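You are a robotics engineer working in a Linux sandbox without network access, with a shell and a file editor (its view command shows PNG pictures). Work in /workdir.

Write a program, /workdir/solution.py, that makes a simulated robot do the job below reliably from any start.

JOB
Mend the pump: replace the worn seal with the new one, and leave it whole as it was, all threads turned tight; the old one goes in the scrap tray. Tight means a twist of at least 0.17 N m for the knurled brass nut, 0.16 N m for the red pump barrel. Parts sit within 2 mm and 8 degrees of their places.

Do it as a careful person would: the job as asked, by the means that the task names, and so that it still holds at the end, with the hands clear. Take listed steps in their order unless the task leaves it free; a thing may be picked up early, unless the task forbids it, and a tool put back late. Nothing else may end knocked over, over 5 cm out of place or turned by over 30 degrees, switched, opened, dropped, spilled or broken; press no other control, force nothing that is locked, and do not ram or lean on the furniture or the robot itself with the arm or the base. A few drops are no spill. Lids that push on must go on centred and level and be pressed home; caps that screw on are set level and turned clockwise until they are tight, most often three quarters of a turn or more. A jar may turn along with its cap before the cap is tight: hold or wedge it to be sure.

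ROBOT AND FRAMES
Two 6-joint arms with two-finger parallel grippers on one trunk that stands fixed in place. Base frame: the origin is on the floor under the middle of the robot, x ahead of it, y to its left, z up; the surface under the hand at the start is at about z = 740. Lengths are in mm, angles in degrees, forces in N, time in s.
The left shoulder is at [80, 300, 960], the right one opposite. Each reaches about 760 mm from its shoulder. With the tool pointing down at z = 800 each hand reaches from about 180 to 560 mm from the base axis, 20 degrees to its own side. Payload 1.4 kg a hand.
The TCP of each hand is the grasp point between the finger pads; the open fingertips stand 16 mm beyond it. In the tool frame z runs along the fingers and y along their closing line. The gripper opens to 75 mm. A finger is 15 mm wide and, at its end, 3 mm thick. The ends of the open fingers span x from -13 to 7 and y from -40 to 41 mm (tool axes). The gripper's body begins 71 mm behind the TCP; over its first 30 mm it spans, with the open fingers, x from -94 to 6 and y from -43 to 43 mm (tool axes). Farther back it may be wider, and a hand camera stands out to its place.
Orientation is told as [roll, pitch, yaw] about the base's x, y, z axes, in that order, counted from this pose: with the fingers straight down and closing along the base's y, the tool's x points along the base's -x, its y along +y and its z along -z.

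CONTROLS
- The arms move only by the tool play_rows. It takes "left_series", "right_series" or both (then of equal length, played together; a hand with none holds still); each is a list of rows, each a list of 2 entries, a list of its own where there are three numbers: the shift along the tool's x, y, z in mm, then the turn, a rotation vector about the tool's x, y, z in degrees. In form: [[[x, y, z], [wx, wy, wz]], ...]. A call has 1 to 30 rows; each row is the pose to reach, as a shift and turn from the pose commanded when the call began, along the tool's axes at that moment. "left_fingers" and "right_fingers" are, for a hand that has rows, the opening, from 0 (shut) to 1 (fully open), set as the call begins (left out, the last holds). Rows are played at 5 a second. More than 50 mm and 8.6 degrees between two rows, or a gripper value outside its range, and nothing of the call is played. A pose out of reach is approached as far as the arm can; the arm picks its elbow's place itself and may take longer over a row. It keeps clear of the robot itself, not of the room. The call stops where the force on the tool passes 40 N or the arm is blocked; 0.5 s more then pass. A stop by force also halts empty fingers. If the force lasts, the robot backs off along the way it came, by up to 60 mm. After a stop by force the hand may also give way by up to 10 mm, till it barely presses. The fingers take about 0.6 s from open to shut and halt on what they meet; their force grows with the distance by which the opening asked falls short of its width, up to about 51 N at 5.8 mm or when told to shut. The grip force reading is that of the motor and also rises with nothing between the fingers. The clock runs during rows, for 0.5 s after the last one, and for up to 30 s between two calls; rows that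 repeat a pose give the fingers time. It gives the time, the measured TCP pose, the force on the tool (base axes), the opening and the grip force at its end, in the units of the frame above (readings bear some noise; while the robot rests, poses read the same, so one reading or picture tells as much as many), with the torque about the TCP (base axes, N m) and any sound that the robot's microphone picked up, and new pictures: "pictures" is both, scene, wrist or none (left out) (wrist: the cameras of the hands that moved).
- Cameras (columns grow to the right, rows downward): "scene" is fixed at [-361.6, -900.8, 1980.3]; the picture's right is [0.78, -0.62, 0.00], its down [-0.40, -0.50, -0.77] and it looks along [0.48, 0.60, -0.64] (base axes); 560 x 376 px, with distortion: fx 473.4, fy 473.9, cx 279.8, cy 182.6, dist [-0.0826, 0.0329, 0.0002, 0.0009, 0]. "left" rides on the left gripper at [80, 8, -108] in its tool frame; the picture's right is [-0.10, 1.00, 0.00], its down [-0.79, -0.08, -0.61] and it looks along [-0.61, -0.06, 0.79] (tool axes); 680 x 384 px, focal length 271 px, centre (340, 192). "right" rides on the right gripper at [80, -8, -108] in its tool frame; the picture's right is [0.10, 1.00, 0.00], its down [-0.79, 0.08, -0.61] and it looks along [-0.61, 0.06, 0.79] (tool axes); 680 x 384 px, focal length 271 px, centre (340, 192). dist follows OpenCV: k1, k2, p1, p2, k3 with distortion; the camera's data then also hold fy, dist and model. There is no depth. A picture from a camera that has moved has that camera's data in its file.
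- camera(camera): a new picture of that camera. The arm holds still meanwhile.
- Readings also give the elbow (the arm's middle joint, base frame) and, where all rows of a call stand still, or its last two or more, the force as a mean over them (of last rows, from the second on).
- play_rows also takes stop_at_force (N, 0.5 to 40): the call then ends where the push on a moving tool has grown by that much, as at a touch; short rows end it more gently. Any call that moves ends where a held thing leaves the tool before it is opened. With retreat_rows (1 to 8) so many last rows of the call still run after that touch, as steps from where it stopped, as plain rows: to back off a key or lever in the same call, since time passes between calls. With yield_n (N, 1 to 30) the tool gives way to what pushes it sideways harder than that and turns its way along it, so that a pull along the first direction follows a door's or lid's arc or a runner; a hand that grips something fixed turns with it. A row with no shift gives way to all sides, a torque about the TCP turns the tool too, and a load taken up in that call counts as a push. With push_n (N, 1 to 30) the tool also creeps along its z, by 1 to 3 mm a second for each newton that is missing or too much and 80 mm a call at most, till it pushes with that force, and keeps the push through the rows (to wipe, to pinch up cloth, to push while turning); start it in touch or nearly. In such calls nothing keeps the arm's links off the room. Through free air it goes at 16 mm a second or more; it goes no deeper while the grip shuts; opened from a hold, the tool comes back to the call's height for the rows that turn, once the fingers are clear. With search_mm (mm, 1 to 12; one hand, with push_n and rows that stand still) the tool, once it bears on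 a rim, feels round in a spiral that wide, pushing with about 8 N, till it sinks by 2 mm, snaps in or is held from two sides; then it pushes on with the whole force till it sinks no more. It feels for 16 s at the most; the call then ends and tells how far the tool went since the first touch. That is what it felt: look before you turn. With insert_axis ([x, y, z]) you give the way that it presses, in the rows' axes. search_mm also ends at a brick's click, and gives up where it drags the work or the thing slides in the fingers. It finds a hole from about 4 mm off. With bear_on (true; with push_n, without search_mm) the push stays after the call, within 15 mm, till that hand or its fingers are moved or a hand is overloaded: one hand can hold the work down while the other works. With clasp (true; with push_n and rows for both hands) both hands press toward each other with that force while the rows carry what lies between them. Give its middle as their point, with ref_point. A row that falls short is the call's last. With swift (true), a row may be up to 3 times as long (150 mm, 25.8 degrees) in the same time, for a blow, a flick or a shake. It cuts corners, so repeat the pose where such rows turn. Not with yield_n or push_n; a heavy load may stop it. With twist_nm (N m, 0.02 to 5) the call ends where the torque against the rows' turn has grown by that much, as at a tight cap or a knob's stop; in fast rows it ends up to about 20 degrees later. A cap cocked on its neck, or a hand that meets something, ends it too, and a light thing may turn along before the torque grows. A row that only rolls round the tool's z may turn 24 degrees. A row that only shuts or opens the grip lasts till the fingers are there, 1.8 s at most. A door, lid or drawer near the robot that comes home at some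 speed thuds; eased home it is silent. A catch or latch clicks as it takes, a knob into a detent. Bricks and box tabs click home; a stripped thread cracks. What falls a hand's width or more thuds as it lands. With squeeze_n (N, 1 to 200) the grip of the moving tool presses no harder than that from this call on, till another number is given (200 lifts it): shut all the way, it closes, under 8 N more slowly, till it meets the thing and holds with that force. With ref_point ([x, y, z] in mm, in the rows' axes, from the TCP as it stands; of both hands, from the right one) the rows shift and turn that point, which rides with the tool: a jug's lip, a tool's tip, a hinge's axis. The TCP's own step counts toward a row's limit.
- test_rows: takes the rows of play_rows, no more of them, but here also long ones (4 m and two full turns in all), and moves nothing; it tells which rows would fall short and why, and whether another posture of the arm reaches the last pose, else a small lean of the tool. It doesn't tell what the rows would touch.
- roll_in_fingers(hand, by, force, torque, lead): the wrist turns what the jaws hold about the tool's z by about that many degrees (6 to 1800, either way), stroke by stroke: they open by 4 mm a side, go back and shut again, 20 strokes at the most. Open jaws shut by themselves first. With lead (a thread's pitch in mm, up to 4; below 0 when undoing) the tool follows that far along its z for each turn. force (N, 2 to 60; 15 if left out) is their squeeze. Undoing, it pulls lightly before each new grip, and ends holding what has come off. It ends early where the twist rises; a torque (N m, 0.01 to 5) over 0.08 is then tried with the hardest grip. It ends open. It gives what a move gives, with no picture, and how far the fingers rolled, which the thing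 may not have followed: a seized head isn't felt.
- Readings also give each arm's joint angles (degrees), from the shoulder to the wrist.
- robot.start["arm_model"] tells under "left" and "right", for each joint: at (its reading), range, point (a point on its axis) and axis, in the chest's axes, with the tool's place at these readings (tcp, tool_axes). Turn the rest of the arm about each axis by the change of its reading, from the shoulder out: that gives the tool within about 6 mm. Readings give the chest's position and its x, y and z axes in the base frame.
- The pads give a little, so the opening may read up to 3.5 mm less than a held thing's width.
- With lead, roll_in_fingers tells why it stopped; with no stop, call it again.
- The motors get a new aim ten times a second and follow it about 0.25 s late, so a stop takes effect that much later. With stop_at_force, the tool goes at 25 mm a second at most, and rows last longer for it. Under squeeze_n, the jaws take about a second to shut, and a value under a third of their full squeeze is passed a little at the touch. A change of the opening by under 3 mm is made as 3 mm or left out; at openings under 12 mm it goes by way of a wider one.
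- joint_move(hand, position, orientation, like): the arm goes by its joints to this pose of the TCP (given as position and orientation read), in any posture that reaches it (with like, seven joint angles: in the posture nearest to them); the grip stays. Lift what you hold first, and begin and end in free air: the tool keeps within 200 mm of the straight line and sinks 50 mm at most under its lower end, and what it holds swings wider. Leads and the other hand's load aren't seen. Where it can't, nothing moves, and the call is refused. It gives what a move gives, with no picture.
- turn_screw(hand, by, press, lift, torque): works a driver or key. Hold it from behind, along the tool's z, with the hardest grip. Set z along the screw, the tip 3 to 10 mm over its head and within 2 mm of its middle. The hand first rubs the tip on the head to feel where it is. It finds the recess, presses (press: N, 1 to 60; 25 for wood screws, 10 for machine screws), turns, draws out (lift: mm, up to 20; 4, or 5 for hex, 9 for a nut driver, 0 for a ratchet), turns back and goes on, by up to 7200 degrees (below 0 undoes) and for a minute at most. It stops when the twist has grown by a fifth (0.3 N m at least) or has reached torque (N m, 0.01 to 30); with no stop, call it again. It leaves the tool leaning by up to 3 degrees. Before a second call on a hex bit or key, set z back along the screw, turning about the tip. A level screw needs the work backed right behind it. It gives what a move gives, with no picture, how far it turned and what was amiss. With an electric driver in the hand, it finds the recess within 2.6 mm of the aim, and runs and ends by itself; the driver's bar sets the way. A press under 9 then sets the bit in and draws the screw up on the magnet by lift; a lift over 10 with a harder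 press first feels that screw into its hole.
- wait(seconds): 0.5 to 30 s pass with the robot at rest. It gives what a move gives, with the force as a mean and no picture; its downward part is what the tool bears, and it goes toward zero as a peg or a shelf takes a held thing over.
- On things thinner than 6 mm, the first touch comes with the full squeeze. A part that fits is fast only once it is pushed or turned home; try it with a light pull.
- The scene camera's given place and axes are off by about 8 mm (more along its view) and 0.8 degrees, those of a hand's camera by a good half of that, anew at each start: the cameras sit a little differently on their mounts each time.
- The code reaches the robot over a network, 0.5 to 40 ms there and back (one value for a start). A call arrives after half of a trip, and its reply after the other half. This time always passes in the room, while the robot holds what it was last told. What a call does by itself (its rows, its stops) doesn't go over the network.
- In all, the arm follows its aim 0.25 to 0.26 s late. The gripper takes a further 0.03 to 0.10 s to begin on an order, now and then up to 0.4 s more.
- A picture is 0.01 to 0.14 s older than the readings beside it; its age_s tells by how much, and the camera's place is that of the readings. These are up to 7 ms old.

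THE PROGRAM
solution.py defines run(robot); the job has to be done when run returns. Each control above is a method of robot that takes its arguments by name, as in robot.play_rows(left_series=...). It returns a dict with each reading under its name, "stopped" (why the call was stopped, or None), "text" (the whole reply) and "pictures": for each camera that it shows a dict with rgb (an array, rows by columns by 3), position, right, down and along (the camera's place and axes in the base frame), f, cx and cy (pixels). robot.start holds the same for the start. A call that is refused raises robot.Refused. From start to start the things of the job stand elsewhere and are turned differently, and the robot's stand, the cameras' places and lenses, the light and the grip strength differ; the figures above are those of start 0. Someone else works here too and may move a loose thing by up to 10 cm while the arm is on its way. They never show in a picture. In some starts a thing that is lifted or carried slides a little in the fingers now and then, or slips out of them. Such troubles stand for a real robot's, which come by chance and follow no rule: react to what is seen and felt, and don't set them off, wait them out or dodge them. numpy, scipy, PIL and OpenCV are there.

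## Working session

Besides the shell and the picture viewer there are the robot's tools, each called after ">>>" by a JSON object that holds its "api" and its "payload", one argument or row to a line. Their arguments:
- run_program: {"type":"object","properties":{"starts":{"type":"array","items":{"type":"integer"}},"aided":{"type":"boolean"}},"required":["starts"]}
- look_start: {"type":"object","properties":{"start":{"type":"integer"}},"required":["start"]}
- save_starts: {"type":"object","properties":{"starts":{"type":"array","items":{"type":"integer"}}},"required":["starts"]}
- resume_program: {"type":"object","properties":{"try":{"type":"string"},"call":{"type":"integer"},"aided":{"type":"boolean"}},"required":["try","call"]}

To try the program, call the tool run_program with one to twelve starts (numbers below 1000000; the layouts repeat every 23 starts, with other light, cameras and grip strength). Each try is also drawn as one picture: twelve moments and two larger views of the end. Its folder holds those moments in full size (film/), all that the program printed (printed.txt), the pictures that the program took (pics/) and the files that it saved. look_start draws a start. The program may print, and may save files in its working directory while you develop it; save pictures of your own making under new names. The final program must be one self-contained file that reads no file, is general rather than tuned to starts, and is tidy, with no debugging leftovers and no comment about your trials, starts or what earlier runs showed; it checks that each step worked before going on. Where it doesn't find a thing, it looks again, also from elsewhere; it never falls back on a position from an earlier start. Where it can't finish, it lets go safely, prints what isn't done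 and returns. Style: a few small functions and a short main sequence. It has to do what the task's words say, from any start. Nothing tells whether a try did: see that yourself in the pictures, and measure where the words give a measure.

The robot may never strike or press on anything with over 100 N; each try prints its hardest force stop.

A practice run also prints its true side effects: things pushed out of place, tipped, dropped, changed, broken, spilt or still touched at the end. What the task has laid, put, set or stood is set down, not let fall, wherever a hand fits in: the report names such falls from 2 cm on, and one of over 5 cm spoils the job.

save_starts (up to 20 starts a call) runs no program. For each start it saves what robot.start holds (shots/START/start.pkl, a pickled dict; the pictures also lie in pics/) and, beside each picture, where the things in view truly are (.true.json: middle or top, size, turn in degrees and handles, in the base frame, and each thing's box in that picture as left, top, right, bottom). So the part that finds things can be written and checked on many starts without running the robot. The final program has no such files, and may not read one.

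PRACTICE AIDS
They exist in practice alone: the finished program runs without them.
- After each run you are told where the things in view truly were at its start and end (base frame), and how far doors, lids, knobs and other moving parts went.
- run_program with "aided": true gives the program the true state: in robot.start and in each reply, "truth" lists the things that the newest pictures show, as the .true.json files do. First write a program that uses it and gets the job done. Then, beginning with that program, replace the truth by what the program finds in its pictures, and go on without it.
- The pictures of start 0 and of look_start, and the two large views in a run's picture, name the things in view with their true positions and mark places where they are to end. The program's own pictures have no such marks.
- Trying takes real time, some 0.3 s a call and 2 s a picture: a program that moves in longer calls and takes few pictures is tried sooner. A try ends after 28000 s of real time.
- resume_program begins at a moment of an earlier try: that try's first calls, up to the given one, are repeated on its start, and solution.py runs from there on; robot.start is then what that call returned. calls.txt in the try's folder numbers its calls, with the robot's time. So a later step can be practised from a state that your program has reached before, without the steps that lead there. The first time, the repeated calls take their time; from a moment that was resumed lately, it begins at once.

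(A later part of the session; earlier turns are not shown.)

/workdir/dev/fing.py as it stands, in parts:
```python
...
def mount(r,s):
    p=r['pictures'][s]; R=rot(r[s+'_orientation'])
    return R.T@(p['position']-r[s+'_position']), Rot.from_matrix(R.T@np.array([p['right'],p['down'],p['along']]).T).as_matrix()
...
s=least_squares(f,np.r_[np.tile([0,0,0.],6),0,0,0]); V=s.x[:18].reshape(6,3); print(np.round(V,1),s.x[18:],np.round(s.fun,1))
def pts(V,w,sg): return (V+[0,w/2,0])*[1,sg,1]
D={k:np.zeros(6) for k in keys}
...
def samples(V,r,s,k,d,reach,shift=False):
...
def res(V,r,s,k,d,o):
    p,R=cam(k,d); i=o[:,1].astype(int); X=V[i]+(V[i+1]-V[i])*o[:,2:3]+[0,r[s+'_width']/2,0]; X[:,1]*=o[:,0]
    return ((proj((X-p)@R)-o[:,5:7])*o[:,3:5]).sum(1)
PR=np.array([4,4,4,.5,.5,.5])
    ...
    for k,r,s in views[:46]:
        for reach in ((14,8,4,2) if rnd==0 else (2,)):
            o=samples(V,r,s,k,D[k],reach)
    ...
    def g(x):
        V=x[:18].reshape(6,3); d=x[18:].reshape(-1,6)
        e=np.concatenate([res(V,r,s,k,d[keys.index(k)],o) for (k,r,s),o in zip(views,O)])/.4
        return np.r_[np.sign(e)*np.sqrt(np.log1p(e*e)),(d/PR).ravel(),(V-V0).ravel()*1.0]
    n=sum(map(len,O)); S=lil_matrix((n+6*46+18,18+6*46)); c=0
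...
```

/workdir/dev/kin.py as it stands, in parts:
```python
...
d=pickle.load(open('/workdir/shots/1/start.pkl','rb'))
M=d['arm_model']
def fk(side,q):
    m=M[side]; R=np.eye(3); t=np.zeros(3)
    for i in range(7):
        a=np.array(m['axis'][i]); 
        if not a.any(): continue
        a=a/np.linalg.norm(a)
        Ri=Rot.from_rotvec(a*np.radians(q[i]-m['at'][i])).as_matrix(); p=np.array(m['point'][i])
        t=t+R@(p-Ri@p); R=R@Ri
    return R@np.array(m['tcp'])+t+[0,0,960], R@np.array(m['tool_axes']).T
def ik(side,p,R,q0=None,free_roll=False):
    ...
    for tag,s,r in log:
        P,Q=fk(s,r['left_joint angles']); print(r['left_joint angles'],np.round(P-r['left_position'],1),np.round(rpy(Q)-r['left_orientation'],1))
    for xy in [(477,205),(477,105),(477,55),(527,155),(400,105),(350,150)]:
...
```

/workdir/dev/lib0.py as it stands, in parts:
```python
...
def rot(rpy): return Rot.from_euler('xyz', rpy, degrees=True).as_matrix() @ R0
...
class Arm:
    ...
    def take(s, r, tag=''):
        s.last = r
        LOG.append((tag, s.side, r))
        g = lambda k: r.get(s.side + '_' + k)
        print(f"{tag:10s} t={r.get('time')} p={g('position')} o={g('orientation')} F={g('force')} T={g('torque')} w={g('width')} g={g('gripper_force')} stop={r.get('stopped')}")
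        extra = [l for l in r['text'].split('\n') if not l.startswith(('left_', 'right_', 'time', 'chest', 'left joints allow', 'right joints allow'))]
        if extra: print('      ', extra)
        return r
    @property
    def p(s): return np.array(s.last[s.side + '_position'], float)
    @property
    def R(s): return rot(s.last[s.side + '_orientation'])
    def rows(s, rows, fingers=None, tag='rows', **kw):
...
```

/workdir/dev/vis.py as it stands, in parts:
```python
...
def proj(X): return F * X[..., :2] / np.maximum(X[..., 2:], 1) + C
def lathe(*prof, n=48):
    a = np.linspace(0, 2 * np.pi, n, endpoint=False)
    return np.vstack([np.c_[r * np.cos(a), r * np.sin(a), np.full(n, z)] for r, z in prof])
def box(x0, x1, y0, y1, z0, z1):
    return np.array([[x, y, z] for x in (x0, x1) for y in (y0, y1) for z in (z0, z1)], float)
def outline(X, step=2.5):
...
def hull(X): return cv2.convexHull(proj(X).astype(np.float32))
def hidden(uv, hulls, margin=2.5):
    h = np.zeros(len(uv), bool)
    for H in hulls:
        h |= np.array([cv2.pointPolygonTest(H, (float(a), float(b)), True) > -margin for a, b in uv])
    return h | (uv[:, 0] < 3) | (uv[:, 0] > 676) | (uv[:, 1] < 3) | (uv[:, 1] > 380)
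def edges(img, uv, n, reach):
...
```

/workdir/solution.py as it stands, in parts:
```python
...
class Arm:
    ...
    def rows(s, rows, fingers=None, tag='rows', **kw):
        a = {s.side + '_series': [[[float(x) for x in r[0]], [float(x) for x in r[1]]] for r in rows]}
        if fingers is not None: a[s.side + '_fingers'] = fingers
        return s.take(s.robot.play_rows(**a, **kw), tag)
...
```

```bash
cd /workdir/dev; python3 - <<'EOF'
import re
s=open('fing.py').read()
s=s.replace("def pts(V","V=np.array([[6.87, 13.75, -29.28], [6.56, 7.45, -13.2], [6.52, 2.66, 14.08], [5.76, 0.17, 14.12], [-4.64, 0.13, 14.07], [-17.89, 0.13, -0.61]])+[0,0,1.9]\ndef pts(V")
s=s.replace("""        for reach in ((14,8,4,2) if rnd==0 else (2,)):""","""        if rnd==0:
            best=None
            for dz in (-8,-4,0,4,8):
              for dx in (-4,0,4):
                d=np.r_[M[k][1]@[0,dx,dz],0,0,0]
                for reach in (8,4,2):
                    o=samples(V,r,s,k,d,reach)
                    d=least_squares(lambda d:np.r_[res(V,r,s,k,d,o)/(reach/6),d/PR],d,loss='cauchy').x
                sc=(np.abs(res(V,r,s,k,d,o))<.4).sum()
                if best is None or sc>best[0]: best=(sc,d)
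            D[k]=best[1]; print(k,best[0],np.round(M[k][1].T@D[k][:3],1),np.round(D[k][3:],1))
        for reach in (2,):""")
s=s.replace("(V-V0).ravel()*1.0]","(V-V0).ravel()*np.r_[[1]*6,100,1,100,[1]*9]]")
open('fing.py','w').write(s)
EOF
time python3 fing.py | awk 'NR>6' | cut -c1-250 | paste - - | head -40
```

```text
 [-18.6   0.7  -4.3]] [ 2.13277338e-05 -3.05009852e+00  1.12701041e-04] [-0.2 -2.6 -0.1 -1.7 -0.1 -0.7  0.1 -0.3  0.2  1.  -0.2  0.5  0.2  2.5	  0.1  1.6  0.1  0.7  0.2  0.3  0.1 -0.9 -0.4 -0.5  0.  -0.6  0.  -0.2
 -0.2  0.4]	(0, 'left') 79 [-0.1  0.8 -0.9] [ 0.6 -0.9  0.1]
(0, 'right') 52 [-0.3 -3.8 -5.3] [-0.4 -0.1  0.4]	(1, 'left') 133 [-2.9  0.2  3.7] [-0.   0.1  0.3]
(1, 'right') 59 [-12.   -6.8  -6.4] [-3.5  4.1  0.5]	(2, 'left') 115 [ -4.3  -1.9 -11.2] [-0.1 -0.5  0.2]
(2, 'right') 90 [ 1.5 -1.8 -3.9] [0.5 0.1 0.1]	(3, 'left') 92 [-1.2  1.2  0.9] [ 0.7 -0.3 -0.3]
(3, 'right') 94 [-0.1 -5.2  7.6] [-0.1 -0.1  0.1]	(4, 'left') 101 [ 1.   1.6 -7.3] [ 0.4  0.5 -0.1]
(4, 'right') 44 [-12.6 -11.  -23.2] [-2.8  4.1 -0.9]	(5, 'left') 134 [-5.9 -0.4  6.1] [ 0.4 -0.   0. ]
(5, 'right') 95 [-0.9 -3.  -3.9] [0.1 0.1 0.2]	(6, 'left') 114 [-0.2 -1.1  2.7] [ 0.4 -0.2 -0.3]
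(6, 'right') 67 [ 23.1 -12.2   6.2] [-2.8 -9.1  3.3]	(7, 'left') 122 [-2.5  0.2 -5.5] [-0.4 -0.   0.6]
(7, 'right') 70 [ 0.1  3.1 -7.1] [ 0.9 -0.5 -1.5]	(8, 'left') 75 [-0.4  2.6 -4.5] [ 0.6  0.4 -0.3]
(8, 'right') 100 [ 1.6 -7.6 -2.6] [-0.1  0.4  0.4]	(9, 'left') 127 [-1.   0.4  5. ] [ 0.5 -0.   0.2]
(9, 'right') 61 [ 6.   4.2 -3.4] [ 1.2 -0.6 -0.6]	(10, 'left') 104 [ 2.5 -1.8 -6.8] [0.5 0.1 0.1]
(10, 'right') 59 [ -8.9  -7.  -11.6] [-1.6  2.5 -0.1]	(11, 'left') 121 [-4.5  0.4 -7.1] [ 0.2 -0.2 -0.2]
(11, 'right') 57 [ 7.3  3.2 -0.7] [ 2.9 -2.  -0.7]	(12, 'left') 121 [-1.2 -0.2 10.7] [ 0.2 -0.6  0.3]
(12, 'right') 63 [-2.  -2.6 -2.3] [ 0.3 -0.2 -1.2]	(13, 'left') 118 [-2.4  0.  -2.1] [ 0.3  0.1 -0.1]
(13, 'right') 59 [12.1  6.7  8.6] [ 3.7 -4.  -0.6]	(14, 'left') 119 [ 0.5 -2.6  9.1] [-0.1  0.2 -0.1]
(14, 'right') 53 [ 0.8 -2.3 -5.4] [-0.2  0.4 -0.5]	(15, 'left') 134 [-0.4 -4.8  9.2] [ 0.1 -0.2 -0.4]
(15, 'right') 57 [-11.6 -10.8 -12.1] [-4.9  4.5  1. ]	(16, 'left') 120 [-0.7  1.6 -3.4] [-0.2 -0.  -0.1]
(16, 'right') 78 [ 12.4 -29.6  13.5] [-10.8  -4.7   4.8]	(17, 'left') 126 [-1.2  3.9  3.1] [-0.4  0.1 -0.1]
(17, 'right') 61 [ 21.  -17.5   2.5] [-4.7 -8.4  3.3]	(18, 'left') 117 [-5.8 -2.5  6.6] [ 0.3 -0.2  0.1]
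(18, 'right') 63 [ -9.7 -14.    3.7] [-4.7  4.6  1.6]	(19, 'left') 137 [-5.  -3.2  5.4] [-0.  -0.2  0.1]
(19, 'right') 50 [ 0.2 -2.6 -6. ] [-0.2  0.1 -0.4]	(20, 'left') 82 [-4.  -1.2 -5. ] [0.2 0.4 0.1]
(20, 'right') 81 [-0.3 -4.8  6. ] [0.  0.2 0. ]	(21, 'left') 119 [ 0.3 -2.2 -1.4] [ 0.4  0.2 -0.1]
(21, 'right') 64 [ 4.  -0.1  6.2] [ 0.9 -0.2  0.4]	(22, 'left') 74 [ 1.2 -3.3 -3.8] [ 0.7 -1.3  0. ]
(22, 'right') 91 [-2.2 -0.6  6.5] [0.2 0.1 0.1]	[[6.81, 12.96, -25.45], [6.47, 7.51, -11.35], [6.52, 2.69, 15.98], [5.76, 0.17, 15.97], [-4.61, 0.13, 15.92], [-17.43, 0.09, 1.38]] 0.08127558440558834
[[6.77, 12.42, -24.08], [6.42, 7.51, -11.26], [6.52, 2.66, 15.98], [5.73, 0.15, 15.99], [-4.65, 0.12, 15.96], [-17.2, 0.08, 1.68]] 0.0829219693543635	[[6.74, 11.94, -22.83], [6.4, 7.52, -11.22], [6.52, 2.65, 15.98], [5.7, 0.16, 16.01], [-4.66, 0.12, 15.95], [-17.07, 0.08, 1.89]] 0.08215472147260613
[ 2.25 -1.16  0.33  0.07  0.06  0.07] [4.89 2.59 6.07 0.64 0.46 0.55]	[  81.2131109     7.95733004 -107.50222684] [4.72020653 2.55270083 6.18089646]
[[ 0.2 -1.  -1.1  0.5 -0.5  0.1]	 [ 5.8 -1.2 -2.2 -0.2  0.   0.5]
 [-2.2 -3.3  2.6  0.1  0.2  0.3]	 [ 4.8 -5.4 -5.5 -1.5  1.6 -0. ]
 [ 8.5 -3.5 -7.9 -0.  -0.5  0.1]	 [ 3.8  1.9 -1.9  0.6 -0.2  0.2]
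 [-0.9 -1.9  0.2  0.5 -0.1 -0.2]	 [-0.8 -0.6  9.  -0.   0.1  0.1]]
real	0m26.276s
user	0m25.727s
sys	0m0.118s
```

```bash
cd /workdir/dev; cat > bun.py <<'EOF'
import pickle, vis
from vis import *
from lib0 import rot, rpy
from scipy.sparse import lil_matrix
TIP=np.array([[6.4,7.5,-11.2],[6.5,2.65,16],[5.7,.15,16],[-4.65,.1,16],[-17.1,.1,1.9],[6.5,.1,-11.2]])
SHANK=np.array([[6.4,7.5,-11.2],[-17.1,.1,1.9],[6.5,.1,-11.2],[7,29,-65],[-60,0,-46],[7,0,-65],[-60,29,-65]])
def fingers(P,w): return [(P+[0,w/2,0])*[1,s,1] for s in (-1,1)]
def given(r,s):
    p=r['pictures'][s]; return np.array(p['position'],float), Rot.from_matrix(np.array([p['right'],p['down'],p['along']]).T).as_matrix()
def mount0(r,s):
    p,Rc=given(r,s); R=rot(r[s+'_orientation']); return R.T@(p-r[s+'_position']), R.T@Rc
def moved(pose,d): return pose[0]+d[:3], Rot.from_rotvec(d[3:6],degrees=True).as_matrix()@pose[1]
def to(pose,P): return (P-pose[0])@pose[1]
CH={'blue':(-1,0,1),'bright':(.5,.5,0),'red':(1,-1.6,0),'dark':(-1,0,.3),'green':(-1,1,0),'white':(0,0,1),'brass':(.3,1,-1.8),'steel':(.4,.3,.3)}
def chan(rgb,c): return rgb.astype(np.float32)@np.array(CH[c] if isinstance(c,str) else c,np.float32)
def collect(rgb,pose,bodies,occ,reach):
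    """bodies: list of (points, channel or None, indices of bodies that hide it)"""
    X=[to(pose,b[0]) for b in bodies]; H=[hull(x) for x in X]; out=[]
    for k,(P,c,hid) in enumerate(bodies):
        if c is None: continue
        i,j,t,n=outline(X[k]); uv=proj(X[k][i]*(1-t)+X[k][j]*t)
        ok=~hidden(uv,occ+[H[h] for h in hid])
        if ok.sum()<2: continue
        i,j,t,n,uv=i[ok],j[ok],t[ok],n[ok],uv[ok]
        off,g=edges(chan(rgb,c),uv,n,reach); ok=g>max(1.5,.3*np.median(g))
        out.append((k,i[ok],j[ok],t[ok],n[ok],(uv+off[:,None]*n)[ok]))
    return out
def resid(pose,bodies,obs,fs=1):
    return np.concatenate([(((proj(to(pose,bodies[k][0][i]*(1-t)+bodies[k][0][j]*t))-C)*fs+C-q)*n).sum(1) for k,i,j,t,n,q in obs]+[np.zeros(0)])
def shift(rgb,pose,bodies,occ,span):
    X=[to(pose,b[0]) for b in bodies]; H=[hull(x) for x in X]; S=0
    for k,(P,c,hid) in enumerate(bodies):
        if c is None: continue
        i,j,t,n=outline(X[k],4); uv=proj(X[k][i]*(1-t)+X[k][j]*t); ok=~hidden(uv,[H[h] for h in hid])
        im=cv2.GaussianBlur(chan(rgb,c),(0,0),1.5); gx,gy=[np.pad(cv2.Sobel(im,-1,*a)/8,span+1) for a in((1,0),(0,1))]
        for (u,v),m in zip(np.round(uv[ok]).astype(int)+1,n[ok]):
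            S=S+np.clip(-(gx[v:v+2*span+1,u:u+2*span+1]*m[0]+gy[v:v+2*span+1,u:u+2*span+1]*m[1]),-3,6)
    v,u=np.unravel_index(np.argmax(S),S.shape); return np.array([u-span,v-span])
def fit(rgb,pose,bodies,occ,sig,span=25,reaches=(6,4,2.5,2)):
    d=np.zeros(6)
    if span:
        s=shift(rgb,pose,bodies,occ,span); z=np.mean(to(pose,bodies[0][0])[:,2]); d[:3]=-pose[1]@np.r_[s*z/F,0]
    for reach in reaches:
        o=collect(rgb,moved(pose,d),bodies,occ,reach)
        def f(d):
            e=resid(moved(pose,d),bodies,o)/(reach/5); return np.r_[np.sign(e)*np.sqrt(np.log1p(e*e)),d/sig]
        d=least_squares(f,d).x
    return moved(pose,d),d,resid(moved(pose,d),bodies,o)
def calib(r,s):
    w=r[s+'_width']; B=[(P,(-1,0,.6),[2,3]) for P in fingers(TIP,w)]+[(P,None,[]) for P in fingers(SHANK,w)]
    m=mount0(r,s); best=None
    for dz in (-8,0,8):
        a=fit(r['pictures'][s]['rgb'],(m[0]+dz*m[1][:,2],m[1]),B,[],np.array([6,6,6,.5,.5,.5]),span=12); sc=(abs(a[2])<.4).sum()
        if best is None or sc>best[0]: best=(sc,a)
    return best[1][0]
def occluders(mt,w): return [hull(to(mt,P)) for P in fingers(TIP,w)+fingers(SHANK,w)+[box(-94,6,-60,60,-100,-66)]]
def draw(rgb,pose,bodies,sc=4,crop=None,obs=None):
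    im=cv2.resize(rgb,None,fx=sc,fy=sc,interpolation=cv2.INTER_CUBIC); im=(255*(im/255.)**.7).astype(np.uint8)
    for b in bodies:
        H=hull(to(pose,b[0])); cv2.polylines(im,[np.round(((H+.5)*sc-.5)*16).astype(np.int32)],True,(255,255,0) if b[1] else (0,200,255),1,cv2.LINE_AA,4)
    if crop: im=im[crop[1]*sc:crop[3]*sc,crop[0]*sc:crop[2]*sc]
    return im
def bundle(views,model,par,free,rounds=3,fit_f=False,sig=np.array([15,15,15,4,4,4.])):
    """views: list of dict(rgb,pose0,d,occ)"""
    fs=1.
    for rnd in range(rounds):
        O=[collect(v['rgb'],moved(v['pose0'],v['d']),model(par,v),v['occ'],3 if rnd<rounds-1 else 2) for v in views]
        x0=np.array([par[k] for k in free]+[(fs-1)*100]); m=len(x0)
        def g(x):
            p=dict(par,**dict(zip(free,x))); d=x[m:].reshape(-1,6)
            e=np.concatenate([resid(moved(v['pose0'],dd),model(p,v),o,1+x[m-1]/100*fit_f) for v,dd,o in zip(views,d,O)])/.5
            return np.r_[np.sign(e)*np.sqrt(np.log1p(e*e)),(d/sig).ravel(),(x[:m]-x0)*.5]
        cnt=[sum(len(a[1]) for a in o) for o in O]; n=sum(cnt); N=6*len(views); S=lil_matrix((n+N+m,m+N)); c=0
        for k,a in enumerate(cnt): S[c:c+a,:m]=1; S[c:c+a,m+6*k:m+6*k+6]=1; c+=a
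        for j in range(N): S[n+j,m+j]=1
        for j in range(m): S[n+N+j,j]=1
        from scipy.optimize._numdiff import approx_derivative
        so=least_squares(g,np.r_[x0,np.concatenate([v['d'] for v in views])],jac=lambda x:approx_derivative(g,x,'2-point',sparsity=S).toarray(),max_nfev=20)
        par.update(zip(free,so.x)); fs=1+so.x[m-1]/100*fit_f
        for v,d in zip(views,so.x[m:].reshape(-1,6)): v['d']=d
    print({k:round(float(par[k]),2) for k in free},'f',round(fs,4),'med',round(np.median(abs(so.fun[:n]))*.5,3))
EOF
cat > b1.py <<'EOF'
from bun import *
from PIL import Image
par=dict(a=37.4,b=61.8,t=4.5,bx=28.2,by=52.6,bz=8.5,br=5,j0=14,j1=24,jy=21,jz=40,rt=16.3,rc=17.5,z0=50,z1=62,c0=152,c1=171,rk=17.5,rn=8,top=178,ch=1.5)
def model(p,v=None):
    p=type('P',(),p)
    B=[(box(-p.a,p.a,-p.b,p.b,0,p.t),'blue',[5,6,7,8,9]),]
    B+=[(lathe((p.br,p.t),(p.br,p.bz),n=16)+[sx*p.bx,sy*p.by,0],'bright',[5,6,7,8,9]) for sx in(-1,1) for sy in(-1,1)]
    B+=[(box(s*p.j0,s*p.j1,-p.jy,p.jy,p.t,p.jz),None,[]) for s in (-1,1)]
    B+=[(lathe((p.rc,p.z0),(p.rc,p.z1)),'red',[8,9]),(lathe((p.rt,p.z1),(p.rt,p.c0)),'red',[7,9]),(lathe((p.rk,p.c0),(p.rk,p.c1-p.ch),(p.rk-p.ch,p.c1)),'dark',[10]),(lathe((p.rn,p.c1),(p.rn,p.top)),None,[]),(lathe((2.5,p.top),n=16),(-1,-1,-1),[])]
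    return B
if __name__=='__main__':
    L6=pickle.load(open('../runs/006_start1/log.pkl','rb')); mt=calib(L6[1][2],'left'); print(mt[0],mount0(L6[1][2],'left')[0])
    views=[]
    for tag,s,r in pickle.load(open('../runs/004_start1/log.pkl','rb'))[:10]+pickle.load(open('../runs/005_start1/log.pkl','rb'))[1:3]:
        if s not in r['pictures']: continue
        R=rot(r['left_orientation']); pose=(r['left_position']+R@mt[0]-[477,105,740],R@mt[1])
        v=dict(rgb=r['pictures'][s]['rgb'],pose0=pose,occ=occluders(mt,r['left_width']),r=r)
        _,v['d'],e=fit(v['rgb'],pose,model(par),v['occ'],np.array([15,15,15,4,4,4.]))
        views.append(v)
    free=['a','b','t','bx','by','bz','br','rt','rc','z0','c0','c1','rk']
    bundle(views,model,par,free,4)
    bundle(views,model,par,free,2,True)
    for v in views:
        p,R=moved(v['pose0'],v['d']); Rt=R@mt[1].T; r=v['r']
        print(r['left_position'],r['left_orientation'],'tcp err',np.round(p-Rt@mt[0]+[477,105,740]-r['left_position'],1),np.round(v['d'][3:],1))
    Image.fromarray(np.hstack([draw(views[k]['rgb'],moved(views[k]['pose0'],views[k]['d']),model(par),4,c) for k,c in ((3,(270,60,420,270)),(4,(240,20,390,230)),(7,(260,0,410,210)))])).save('/tmp/a.png')
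EOF
time python3 b1.py
```

```text
[  77.1430803     6.15448641 -105.25773741] [  79.34993226    9.21709745 -107.91326779]
{'a': 38.1, 'b': 62.44, 't': 4.62, 'bx': 28.22, 'by': 52.32, 'bz': 10.09, 'br': 4.47, 'rt': 16.51, 'rc': 17.35, 'z0': 48.51, 'c0': 151.85, 'c1': 170.11, 'rk': 17.97} f 1.0 med 0.145
{'a': 38.06, 'b': 62.37, 't': 4.59, 'bx': 28.2, 'by': 52.25, 'bz': 10.06, 'br': 4.48, 'rt': 16.5, 'rc': 17.34, 'z0': 48.53, 'c0': 151.85, 'c1': 170.07, 'rk': 17.95} f 1.0019 med 0.152
[417.6, 206.9, 901.1] [0.2, -0.6, -24.2] tcp err [-0.5  0.7  3.6] [ 0.3 -0.8  2.8]
[419.0, 183.1, 866.3] [0.0, -0.9, -25.3] tcp err [-0.7  2.9  5. ] [ 0.4 -0.6  3.1]
[391.9, 169.6, 876.8] [2.7, 3.1, -9.9] tcp err [-2.4  1.5  2.4] [ 0.6 -0.4  2.7]
[412.1, 103.2, 943.8] [-1.1, -1.5, 0.3] tcp err [1.7 0.2 1.2] [-0.  -0.5  2.6]
[435.1, 101.9, 954.9] [0.0, 0.3, 39.3] tcp err [ 1.7 -1.1  0.8] [ 0.1 -0.8  2.2]
[476.9, 103.7, 951.1] [0.1, 0.1, 80.1] tcp err [1.5 0.1 1.2] [-0.  -1.   2.3]
[477.3, 104.6, 951.2] [0.0, 0.2, 80.2] tcp err [1.5 0.1 1.1] [ 0.1 -0.9  2.3]
[476.7, 105.4, 897.7] [-0.1, 0.1, 60.9] tcp err [1.8 0.3 0.7] [-0.2 -0.8  2.4]
[475.5, 105.8, 892.6] [0.5, 0.2, 60.2] tcp err [1.8 0.4 0.2] [-0.1 -0.7  2.4]
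[476.1, 105.9, 889.6] [0.6, 0.2, 59.8] tcp err [ 1.7  0.7 -0.2] [-0.1 -0.8  2.4]
[448.3, 104.8, 951.6] [0.1, 0.0, 60.1] tcp err [2.8 2.3 0.7] [ 0.1 -0.8  2.7]
[472.9, 101.0, 901.0] [0.3, -0.1, 69.4] tcp err [2.2 1.  0.4] [-0.2 -0.9  2.3]
real	0m18.772s
user	0m26.249s
sys	0m0.343s
```

View /tmp/a.png

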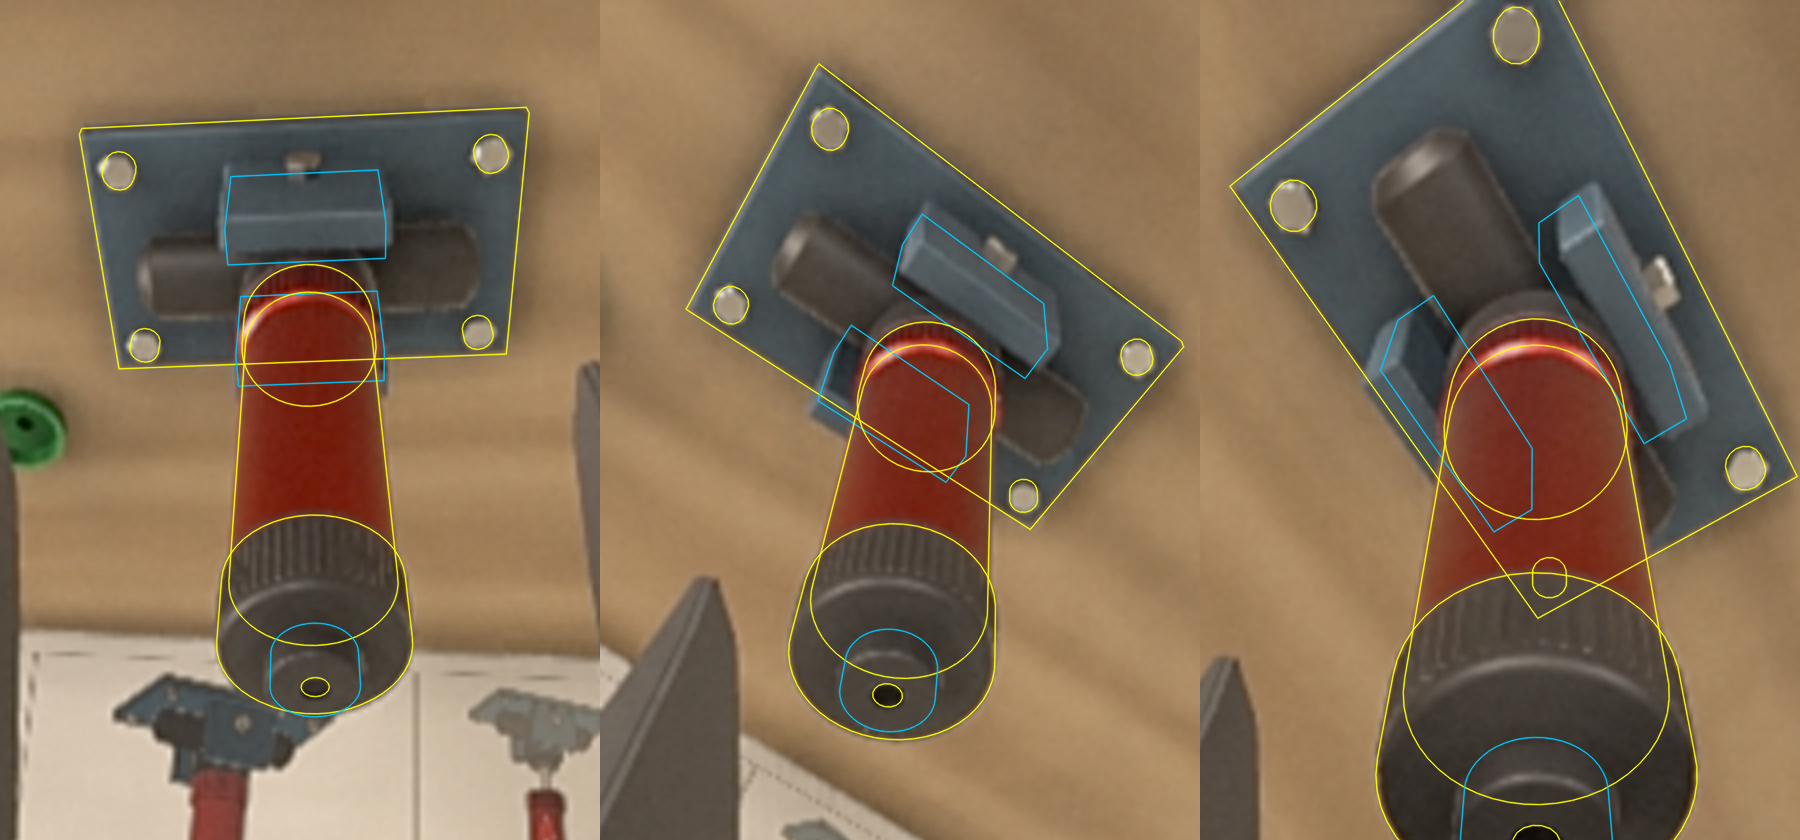

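```bash
cd /workdir/dev; cat > core.py <<'EOF'
import cv2
import numpy as np
from scipy.optimize import least_squares
from scipy.spatial.transform import Rotation

TABLE = 740.0
UP = np.array([0.0, 0.0, 1.0])
DOWN = np.diag([-1.0, 1.0, -1.0])
norm = np.linalg.norm


def turn(vector):
    return Rotation.from_rotvec(vector, degrees=True).as_matrix()


def angle(matrix):
    return Rotation.from_matrix(matrix).as_rotvec(degrees=True)


def facing(yaw, lean=0.0):
    return turn([0, 0, yaw]) @ turn([0, -lean, 0]) @ DOWN


class Pose:
    def __init__(self, p, R=np.eye(3)):
        self.p, self.R = np.array(p, float), R

    def __matmul__(self, other):
        if isinstance(other, Pose):
            return Pose(self.p + self.R @ other.p, self.R @ other.R)
        return other @ self.R.T + self.p

    def inv(self):
        return Pose(-self.R.T @ self.p, self.R.T)

    def moved(self, shift, rotation=(0, 0, 0)):
        return Pose(self.p + shift, turn(rotation) @ self.R)

    def steps_to(self, other, mm=25.0, degrees=7.5):
        shift, rotation = other.p - self.p, angle(other.R @ self.R.T)
        n = int(max(1, np.ceil(norm(shift) / mm), np.ceil(norm(rotation) / degrees)))
        return [self.moved(shift * k / n, rotation * k / n) for k in range(1, n + 1)]


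def lathe(*profile, n=48):
    a = np.linspace(0, 2 * np.pi, n, endpoint=False)
    return np.vstack([np.c_[r * np.cos(a), r * np.sin(a), np.full(n, z)] for r, z in profile])


def box(xs, ys, zs):
    return np.array([[x, y, z] for x in xs for y in ys for z in zs], float)


BLUE, BRIGHT, RED, DARK = (-1, 0, 1), (.5, .5, 0), (1, -1.6, 0), (-1, 0, .5)
TIP = np.array([[6.4, 7.5, -11.2], [6.5, 2.65, 16], [5.7, .15, 16], [-4.65, .1, 16], [-17.1, .1, 1.9], [6.5, .1, -11.2]])
SHANK = np.array([[6.4, 7.5, -11.2], [-17.1, .1, 1.9], [6.5, .1, -11.2], [7, 29, -65], [-60, 0, -46], [7, 0, -65], [-60, 29, -65]])
HOLDER = ([(box((-38.1, 38.1), (-62.4, 62.4), (0, 4.6)), BLUE, 0)]
          + [(lathe((4.5, 4.6), (4.5, 10), n=16) + [x, y, 0], BRIGHT, 0) for x in (-28.2, 28.2) for y in (-52.3, 52.3)]
          + [(box((16 * s, 27 * s), (-23, 23), (4.6, 41)), None, 1) for s in (-1, 1)])
BARREL = [(lathe((17.35, 0), (17.35, 13)), RED, 2), (lathe((16.5, 13), (16.5, 103.3)), RED, 2),
          (lathe((17.95, 103.3), (17.95, 120), (16.5, 121.6)), DARK, 3), (lathe((8, 121.6), (8, 129.5)), None, 4)]


def placed(bodies, pose):
    return [(pose @ points, colour, layer) for points, colour, layer in bodies]


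def fingers(width):
    return [((points + [0, width / 2, 0]) * [1, s, 1], colour, layer)
            for points, colour, layer in ((TIP, DARK, 0), (SHANK, None, 1)) for s in (-1, 1)]


class View:
    def __init__(self, picture, camera):
        self.rgb, self.camera = picture['rgb'].astype(np.float32), camera
        self.f, self.centre = picture['f'], np.array([picture['cx'], picture['cy']]) - .5
        self.masks = []

    def pixels(self, points):
        return self.f * points[..., :2] / np.maximum(points[..., 2:], 1) + self.centre

    def hull(self, points):
        return cv2.convexHull(self.pixels(points).astype(np.float32))

    def outline(self, bodies, pose, step=2.5):
        """Visible outline samples of convex bodies: colour, model points, outward normals."""
        seen = [pose @ points for points, _, _ in bodies]
        hulls = [self.hull(points) for points in seen]
        for k, (points, colour, layer) in enumerate(bodies):
            if colour is None:
                continue
            uv = self.pixels(seen[k])
            i = cv2.convexHull(uv.astype(np.float32), returnPoints=False).ravel()
            j = np.roll(i, -1)
            side = uv[j] - uv[i]
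            length = norm(side, axis=1)
            ends = np.r_[0, np.cumsum(length)]
            s = np.arange(step / 2, ends[-1], max(step, ends[-1] / 400))
            e = np.searchsorted(ends, s) - 1
            t = ((s - ends[e]) / length[e])[:, None]
            model = points[i[e]] * (1 - t) + points[j[e]] * t
            normal = np.c_[side[e, 1], -side[e, 0]] / length[e, None]
            uv = self.pixels(pose @ model)
            free = np.all((uv > 3) & (uv < np.array(self.rgb.shape[1::-1]) - 4), axis=1)
            for m, hull in enumerate(hulls + self.masks):
                if m >= len(hulls) or (m != k and bodies[m][2] >= max(layer, 1)):
                    free &= np.array([cv2.pointPolygonTest(hull, point, True) < -2.5 for point in uv.tolist()], bool)
            if free.sum() > 1:
                yield self.rgb @ np.float32(colour), model[free], normal[free]

    def edges(self, image, uv, normal, reach):
        s = np.arange(-reach - 1.5, reach + 1.6, .5)
        profile = 0
        for along in (-1, 0, 1):
            at = np.float32((uv + along * normal[:, ::-1] * [-1, 1])[:, None] + s[:, None] * normal[:, None])
            profile = profile + cv2.remap(image, at, None, cv2.INTER_LINEAR, borderMode=cv2.BORDER_REPLICATE) / 3
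        fall = (profile[:, :-4] + profile[:, 1:-3] - profile[:, 3:-1] - profile[:, 4:]) / 2
        s = s[2:-2]
        k = 1 + np.argmax((fall * np.exp(-.5 * (s / reach) ** 2))[:, 1:-1], axis=1)
        a, b, c = (fall[np.arange(len(k)), k + d] for d in (-1, 0, 1))
        offset = s[k] + .5 * np.clip((a - c) / np.minimum(2 * (a - 2 * b + c), -1e-6), -1, 1)
        return uv + offset[:, None] * normal, b > max(2, .3 * np.median(b))

    def best_shift(self, bodies, pose, span):
        score = np.zeros((2 * span + 1, 2 * span + 1))
        for image, model, normal in self.outline(bodies, pose, 4):
            image = cv2.GaussianBlur(image, (0, 0), 1.5)
            gx, gy = (np.pad(cv2.Sobel(image, -1, *d) / 8, span) for d in ((1, 0), (0, 1)))
            for (u, v), n in zip(np.round(self.pixels(pose @ model)).astype(int), normal):
                window = np.s_[v:v + 2 * span + 1, u:u + 2 * span + 1]
                score += np.clip(-gx[window] * n[0] - gy[window] * n[1], -3, 6)
        return np.array(np.unravel_index(np.argmax(score), score.shape)[::-1]) - span

    def fit(self, bodies, guess, mm, degrees, span=20):
        """Pose of a model whose outline meets the picture's edges, and the share that does."""
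        to_camera = self.camera.inv()
        spread = np.r_[np.broadcast_to(mm, 3), np.broadcast_to(degrees, 3)]
        pose = lambda d: to_camera @ guess.moved(d[:3], d[3:])
        d = np.zeros(6)
        if span:
            depth = (pose(d) @ bodies[0][0])[:, 2].mean()
            d[:3] = self.camera.R[:, :2] @ self.best_shift(bodies, pose(d), span) * depth / self.f
        for reach in (6, 4, 2.5, 2):
            samples = [(model, normal, *self.edges(image, self.pixels(pose(d) @ model), normal, reach))
                       for image, model, normal in self.outline(bodies, pose(d))]
            if not samples:
                return guess, 0.0
            model, normal, found, clear = map(np.concatenate, zip(*samples))
            miss = lambda d: ((self.pixels(pose(d) @ model) - found) * normal).sum(1)[clear]
            soft = lambda e: np.sign(e) * np.sqrt(np.log1p(e * e))
            d = least_squares(lambda d: np.r_[soft(miss(d) * 5 / reach), d / spread], d).x
        return guess.moved(d[:3], d[3:]), np.sum(abs(miss(d)) < .7) / len(model)


class Arm:
    """Kinematics of one arm, from the model that the robot gives."""

    def __init__(self, start, side):
        model = start['arm_model'][side]
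        self.used = [k for k, axis in enumerate(model['axis']) if any(axis)]
        chest = Pose(start['chest position'], np.array(start['chest axes']).T)
        self.points = chest @ np.array(model['point'])[self.used]
        self.axes = np.array(model['axis'])[self.used] @ chest.R.T
        self.axes /= norm(self.axes, axis=1)[:, None]
        self.rest, self.limits = np.array(model['at'])[self.used], np.array(model['range'])[self.used]
        self.tool = chest @ Pose(model['tcp'], Rotation.from_matrix(np.array(model['tool_axes']).T).as_matrix())

    def forward(self, q):
        link, points, axes = Pose(np.zeros(3)), [], []
        for point, axis, R in zip(self.points, self.axes, turn(self.axes * (q - self.rest)[:, None])):
            points.append(link @ point)
            axes.append(link.R @ axis)
            link = link @ Pose(point - R @ point, R)
        tool = link @ self.tool
        return tool, np.c_[np.radians(np.cross(axes, tool.p - np.array(points))), axes].T

    def solve(self, pose, q):
        for _ in range(20):
            tool, jacobian = self.forward(q)
            miss = np.r_[pose.p - tool.p, angle(pose.R @ tool.R.T)]
            if norm(miss) < .01:
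                return q
            step = np.linalg.lstsq(jacobian, miss, rcond=None)[0]
            q = np.clip(q + step * min(1, 40 / abs(step).max()), *self.limits.T)
        return None


class Hand:
    def __init__(self, robot, side):
        self.robot, self.side, self.arm = robot, side, Arm(robot.start, side)
        self.error = Pose(np.zeros(3))
        self.note(robot.start)
        self.aim = self.read
        self.mount = self.read.inv() @ self.given(robot.start['pictures'][side])

    @staticmethod
    def given(picture):
        axes = np.array([picture['right'], picture['down'], picture['along']]).T
        return Pose(picture['position'], Rotation.from_matrix(axes).as_matrix())

    def note(self, reply):
        value = lambda name: np.array(reply[f'{self.side}_{name}'], float)
        self.read = Pose(value('position'), Rotation.from_euler('xyz', value('orientation'), degrees=True).as_matrix() @ DOWN)
        self.width, self.force, self.torque = value('width'), value('force'), value('torque')
        self.q = value('joint angles')[self.arm.used]
        self.stopped = reply['stopped']
        if 'commanded pose is now the measured' in reply['text']:
            self.aim = self.read
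        trace(self, reply)

    @property
    def pose(self):
        return Pose(self.read.p + self.error.p, self.error.R @ self.read.R)

    def as_read(self, pose):
        return Pose(pose.p - self.error.p, self.error.R.T @ pose.R)

    def play(self, aims, opening=None, **options):
        for first in range(0, len(aims), 30):
            part = aims[first:first + 30]
            rows = [[step.p.tolist(), angle(step.R).tolist()] for step in (self.aim.inv() @ aim for aim in part)]
            if opening is not None:
                options[self.side + '_fingers'] = float(np.clip(opening / 75, 0, 1))
            self.aim = part[-1]
            self.note(self.robot.play_rows(**{self.side + '_series': rows}, **options))
            if self.stopped:
                break

    def go(self, *poses, mm=25.0, **options):
        aims = [self.aim]
        for pose in poses:
            aims += aims[-1].steps_to(self.as_read(pose), mm)
        self.play(aims[1:], **options)

    def grip(self, opening, squeeze=200):
        self.play([self.aim], opening, squeeze_n=squeeze)

    def look(self):
        picture = self.robot.camera(camera=self.side)['pictures'][self.side]
        view = View(picture, self.pose @ self.mount)
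        gripper = [points for points, _, _ in fingers(self.width)] + [box((-94, 6), (-60, 60), (-100, -66))]
        view.masks = [view.hull(self.mount.inv() @ points) for points in gripper]
        keep(self, picture)
        return view

    def calibrate(self):
        view = self.look()
        view.camera, view.masks = Pose(np.zeros(3)), []
        tries = [view.fit(fingers(self.width), self.mount.inv().moved([0, 0, depth]), 6, .5, 12) for depth in (-8, 0, 8)]
        tool, share = max(tries, key=lambda fit: fit[1])
        self.mount = tool.inv()
        return share

    def locate(self, bodies, frame):
        view = self.look()
        seen, share = view.fit(bodies, frame, 12, 4, 25)
        true = frame @ seen.inv() @ self.pose
        self.error = Pose(true.p - self.read.p, true.R @ self.read.R.T)
        view.camera = self.pose @ self.mount
        print('   locate', round(share, 2), np.round(self.error.p, 1), np.round(angle(self.error.R), 1), 'true', np.round(self.pose.p, 1))
        return view
EOF
cat > dbg.py <<'EOF'
import pickle, sys, copy
LOG, PICS = [], []
np.set_printoptions(suppress=True, linewidth=200)
def trace(h, r):
    fr = sys._getframe(2); names = []
    while fr and len(names) < 4:
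        names.append(fr.f_code.co_name); fr = fr.f_back
    tag = '<'.join(n for n in names if n not in ('play', 'note', '<module>'))[:28]
    aim = getattr(h, 'aim', h.read)
    LOG.append(dict(tag=tag, side=h.side, r={k: v for k, v in r.items() if k != 'pictures'}, aim=(aim.p, aim.R), err=(h.error.p, h.error.R)))
    e = Rotation.from_matrix(h.pose.R @ DOWN).as_euler('xyz', degrees=True)
    print(f"{r['time']:6.1f} {h.side[0]} {tag:22s} p={np.round(h.pose.p, 1)} o={np.round(e, 1)} lag={np.round(aim.p - h.read.p, 1)} {np.round(angle(aim.R @ h.read.R.T), 1)} F={h.force} T={h.torque} w={h.width} g={r[h.side + '_gripper_force']}")
    extra = [l for l in r['text'].split('\n') if not l.startswith(('left_', 'right_', 'time', 'chest', 'left joints allow', 'right joints allow', 'stops so far'))]
    if extra: print('       !', ' | '.join(extra)[:300])
def keep(h, pic):
    PICS.append(dict(side=h.side, pic=dict(pic), read=(h.read.p, h.read.R), err=(h.error.p, h.error.R), mount=(h.mount.p, h.mount.R), width=float(h.width), q=h.q, t=LOG[-1]['r']['time'], tag=sys._getframe(2).f_code.co_name + '<' + sys._getframe(3).f_code.co_name))
    print(f'       pic {len(PICS) - 1}')
def dump():
    for p in PICS:
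        if not isinstance(p['pic']['rgb'], bytes): p['pic']['rgb'] = cv2.imencode('.png', p['pic']['rgb'][..., ::-1])[1].tobytes()
    pickle.dump(dict(log=LOG, pics=PICS), open('log.pkl', 'wb'))
EOF
cat > e5.py <<'EOF'
def run(robot):
    try: main(robot)
    finally: dump()
def main(robot):
    L = Hand(robot, 'left')
    th = {t['name']: t for t in robot.start['truth']}
    pump = Pose(th['red pump barrel']['centre'][:2] + [TABLE])
    at = lambda z, yaw, lean=12: Pose(pump.p + UP * z, facing(yaw, lean))
    L.go(Pose([300, 250, 900], facing(0)))
    print(L.calibrate(), L.mount.p)
    whole = HOLDER + placed(BARREL, Pose([0, 0, 48.5]))
    L.go(Pose([300, 250, 960], facing(0)), at(215, -25, 25).moved([-40, 10, 0]))
    L.locate(whole, pump)
    L.go(at(195, -80, 12), at(150, -80))
    L.locate(whole, pump)
    L.go(at(150, -80), opening=48)
    for k in range(6):
        L.grip(0, 40)
        for y in (-70, -50, -20, 10, 40):
            L.go(at(151, y))
        L.locate(whole, pump)
        L.go(at(158, 40))
        L.go(at(151, 40))
        L.grip(48)
        L.go(at(150, -20), at(150, -80))
    L.locate(whole, pump)
EOF
cat core.py dbg.py e5.py > ../solution.py; cat > rl.py <<'EOF'
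import sys; sys.path.insert(0,'/workdir/dev')
from core import *
import pickle, glob
np.set_printoptions(suppress=True, linewidth=200)
def load(run):
    d=pickle.load(open(glob.glob(f'/workdir/runs/{run}*/log.pkl')[0],'rb'))
    for p in d['pics']: p['pic']['rgb']=cv2.imdecode(np.frombuffer(p['pic']['rgb'],np.uint8),1)[...,::-1].copy()
    return d
EOF
python3 -c "
from rl import *
st=pickle.load(open('/workdir/shots/1/start.pkl','rb')); A=Arm(st,'left')
for xy in [(477,205),(477,105),(477,55),(527,155)]:
  for lean in (10,15,20):
    print(xy,lean)
    for z in (880,900,920,940):
        ok=''
        for yaw in range(-160,130,10):
            q=A.solve(Pose(np.r_[xy,z],facing(yaw,lean)),np.array([20,45,60,65,90,np.clip(yaw+20,-110,110)]))
            ok+='#' if q is not None and q[2]>24 and q[3]<86 else '.'
        print(z,ok[:16]+'|'+ok[16:],end='  ')
    print()
"
```

```text
(477, 205) 10
880 ...#############|###########..  900 ...#############|###########..  920 ...#############|###########..  940 ...#############|###########..  
(477, 205) 15
880 ....############|###########..  900 ....############|###########..  920 ....############|###########..  940 ....############|##########...  
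(477, 205) 20
880 ....############|###########..  900 ....############|###########..  920 ....############|###########..  940 .....###########|#########....  
(477, 105) 10
880 ..##############|##########...  900 ..##############|##########...  920 ..##############|##########...  940 .....###########|#######......  
(477, 105) 15
880 ..##############|##########...  900 ..##############|##########...  920 ....############|########.....  940 .....###########|#######......  
(477, 105) 20
880 ...#############|#########....  900 ...#############|#########....  920 ....############|########.....  940 .....###########|#######......  
(477, 55) 10
880 ..##############|#########....  900 ..##############|#########....  920 ......##########|#####........  940 ................|.............  
(477, 55) 15
880 ..##############|#########....  900 ....############|#######......  920 .....###########|######.......  940 .......#########|####.........  
(477, 55) 20
880 ...#############|########.....  900 ....############|#######......  920 .....###########|######.......  940 ......##########|#####........  
(527, 155) 10
880 ...#############|###########..  900 .....###########|#########....  920 ..........######|####.........  940 ................|.............  
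(527, 155) 15
880 ....############|#########....  900 ......##########|########.....  920 .......#########|######.......  940 .........#######|#####........  
(527, 155) 20
880 .....###########|#########....  900 ......##########|########.....  920 .......#########|#######......  940 ........########|######.......  
```

>>> {"api": "run_program", "payload": {
  "starts": [1],
  "aided": true
}}

```text
start 1: the program ran to its end; ended at 96 s after 74 calls; force stops 0; side effects: none; picture: runs/007_start1/film.png
truly, at the start (base frame, mm): new seal middle [538.0, 7.0, 745.0], turned -40.0 degrees; red pump barrel middle [477.0, 105.0, 854.0], turned -90.0 degrees; scrap top [358.0, -49.0, 744.0], turned 162.0 degrees; brush wheel middle [437.0, -290.0, 756.0], turned -75.0 degrees; front orange clip middle [432.0, -433.0, 776.0], turned to 80.0 degrees (shut 0.0, open 80.0); brush wheel middle [517.0, -300.0, 756.0], turned -84.0 degrees; paddle wheel middle [512.0, -235.0, 756.0], turned -100.0 degrees; black handle middle [470.0, -180.0, 751.0], turned -86.0 degrees; blue cleaner tub middle [461.0, -425.0, 764.0], turned -90.0 degrees; back orange clip middle [512.0, -433.0, 776.0], turned to 80.0 degrees (shut 0.0, open 80.0); yellow sponge middle [437.0, -550.0, 767.0], turned -76.0 degrees; scrap tray middle [358.0, -49.0, 751.0], turned 162.0 degrees; leaflet middle [726.0, -425.0, 873.0], turned -90.0 degrees; clear cleaner lid middle [517.0, -615.0, 758.0], turned -87.0 degrees; leaflet middle [739.0, 32.0, 873.0], turned -96.0 degrees
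truly, at the end (base frame, mm): new seal middle [538.0, 7.0, 745.0], turned -40.0 degrees; red pump barrel middle [477.0, 105.0, 857.0], turned -101.0 degrees; scrap top [358.0, -49.0, 744.0], turned 162.0 degrees; brush wheel middle [437.0, -290.0, 756.0], turned -75.0 degrees; front orange clip middle [432.0, -433.0, 776.0], turned to 80.0 degrees (shut 0.0, open 80.0); brush wheel middle [517.0, -300.0, 756.0], turned -84.0 degrees; paddle wheel middle [512.0, -235.0, 756.0], turned -100.0 degrees; black handle middle [470.0, -180.0, 751.0], turned -86.0 degrees; blue cleaner tub middle [461.0, -425.0, 764.0], turned -90.0 degrees; back orange clip middle [512.0, -433.0, 776.0], turned to 80.0 degrees (shut 0.0, open 80.0); scrap tray middle [358.0, -49.0, 751.0], turned 162.0 degrees; leaflet middle [739.0, 32.0, 873.0], turned -96.0 degrees; yellow sponge middle [437.0, -550.0, 767.0], turned -76.0 degrees; leaflet middle [726.0, -425.0, 873.0], turned -90.0 degrees; clear cleaner lid middle [517.0, -615.0, 758.0], turned -87.0 degrees
truly, parts that move: front orange clip turns from 0 (shut) to 80 (open) degrees: 80 at the start, 80 to 80 on the way, 80 at the end; back orange clip turns from 0 (shut) to 80 (open) degrees: 80 at the start, 80 to 80 on the way, 80 at the end
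            p=[469.6  99.9 887.4] o=[  0.3 -10.2  38.8] lag=[ 7.4  5.1 10.6] [ 0.9 -1.6  1.1] F=[-14.4   5.1  -3.5] T=[-0.27 -0.37 -0.1 ] w=34.3 g=33.3
  76.1 l go<main<run            p=[470.1  99.6 887.1] o=[  0.2 -10.3  38.8] lag=[6.9 5.4 3.9] [ 0.9 -1.4  1.2] F=[-6.1  1.9 -0.4] T=[-0.19 -0.12 -0.11] w=34.3 g=34.0
  77.4 l grip<main<run          p=[469.5  99.  887.1] o=[  0.2 -10.1  38.7] lag=[7.5 6.  3.9] [ 1.  -1.6  1.3] F=[-2.7  0.6 -1.7] T=[-0.01  0.01  0.02] w=48.4 g=0.0
  81.6 l go<main<run            p=[479.8 108.4 888.3] o=[  0.8 -11.5 -79.3] lag=[-2.8 -3.4  1.7] [-0.6  0.7 -0.8] F=[ 1.9 -0.3 -0.1] T=[ 0.09 -0.07  0.1 ] w=48.4 g=0.1
  82.8 l grip<main<run          p=[476.5 107.7 888. ] o=[ -0.1 -11.5 -79.5] lag=[ 0.5 -2.7  2. ] [-0.4 -0.2 -0.4] F=[-2.   0.1  0.6] T=[ 0.08 -0.3   0.02] w=34.3 g=37.7
  83.8 l go<main<run            p=[476.1 109.  888.5] o=[ -0.2 -11.2 -70.6] lag=[ 0.9 -4.   2.5] [-0.7 -0.5  0.7] F=[ 9.6 -3.6  2. ] T=[ 0.07 -0.19 -0.16] w=34.3 g=37.0
  84.9 l go<main<run            p=[473.8 108.6 888.6] o=[ -0.  -10.7 -51. ] lag=[ 3.2 -3.6  2.4] [-1.  -0.8  1.1] F=[ 7.9 -2.9  2.4] T=[-0.02  0.14 -0.12] w=34.3 g=36.3
  86.5 l go<main<run            p=[471.4 106.2 888.4] o=[  0.  -10.3 -21. ] lag=[ 5.6 -1.2  2.6] [-0.7 -1.5  1. ] F=[-1.1  1.4  0.7] T=[-0.32 -0.02 -0.13] w=34.3 g=36.0
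  87.8 l go<main<run            p=[470.6 103.8 888.6] o=[ -0.  -10.5   8.7] lag=[6.4 1.2 2.4] [ 0.2 -1.5  1.3] F=[ 3.1 -0.7  1.2] T=[-0.28  0.01 -0.13] w=34.3 g=36.6
  89.4 l go<main<run            p=[471.  100.3 888.4] o=[ -0.1 -10.3  39. ] lag=[6.  4.7 2.6] [ 1.1 -1.3  1. ] F=[-7.1  2.1 -3.1] T=[-0.21 -0.07 -0.13] w=34.3 g=35.8
       pic 8
   locate 0.8 [-0.5 -1.8 -0.5] [-0.3 -1.3  2.3] true [470.8 100.3 888.3]
  90.2 l go<main<run            p=[470.5 100.4 888.4] o=[  0.4 -10.2  38.9] lag=[6.5 4.6 9.6] [ 0.8 -1.6  1. ] F=[-14.9   6.5  -7.4] T=[-0.27 -0.39 -0.14] w=34.3 g=35.5
  91.0 l go<main<run            p=[470.9 100.3 888.3] o=[  0.2 -10.2  38.9] lag=[6.1 4.7 2.7] [ 0.9 -1.5  1.1] F=[ 0.7 -1.4  0.5] T=[-0.29 -0.1  -0.06] w=34.3 g=35.4
  91.9 l grip<main<run          p=[472.7 101.6 887.9] o=[  0.2 -10.9  39. ] lag=[4.3 3.4 3.1] [ 0.5 -1.   1. ] F=[-0.6 -0.6 -0.4] T=[-0.06  0.05 -0.08] w=48.4 g=0.0
  96.1 l go<main<run            p=[478.3 109.4 887.7] o=[  0.4 -11.4 -79.2] lag=[-1.3 -4.4  2.3] [-0.7  0.3 -0.8] F=[-5.2  3.6 -3.3] T=[ 0.   -0.09  0.04] w=48.4 g=0.1
       pic 9
   locate 0.78 [-1.   2.9 -1.2] [-0.4 -0.4  2.7] true [477.8 114.1 887. ]
```

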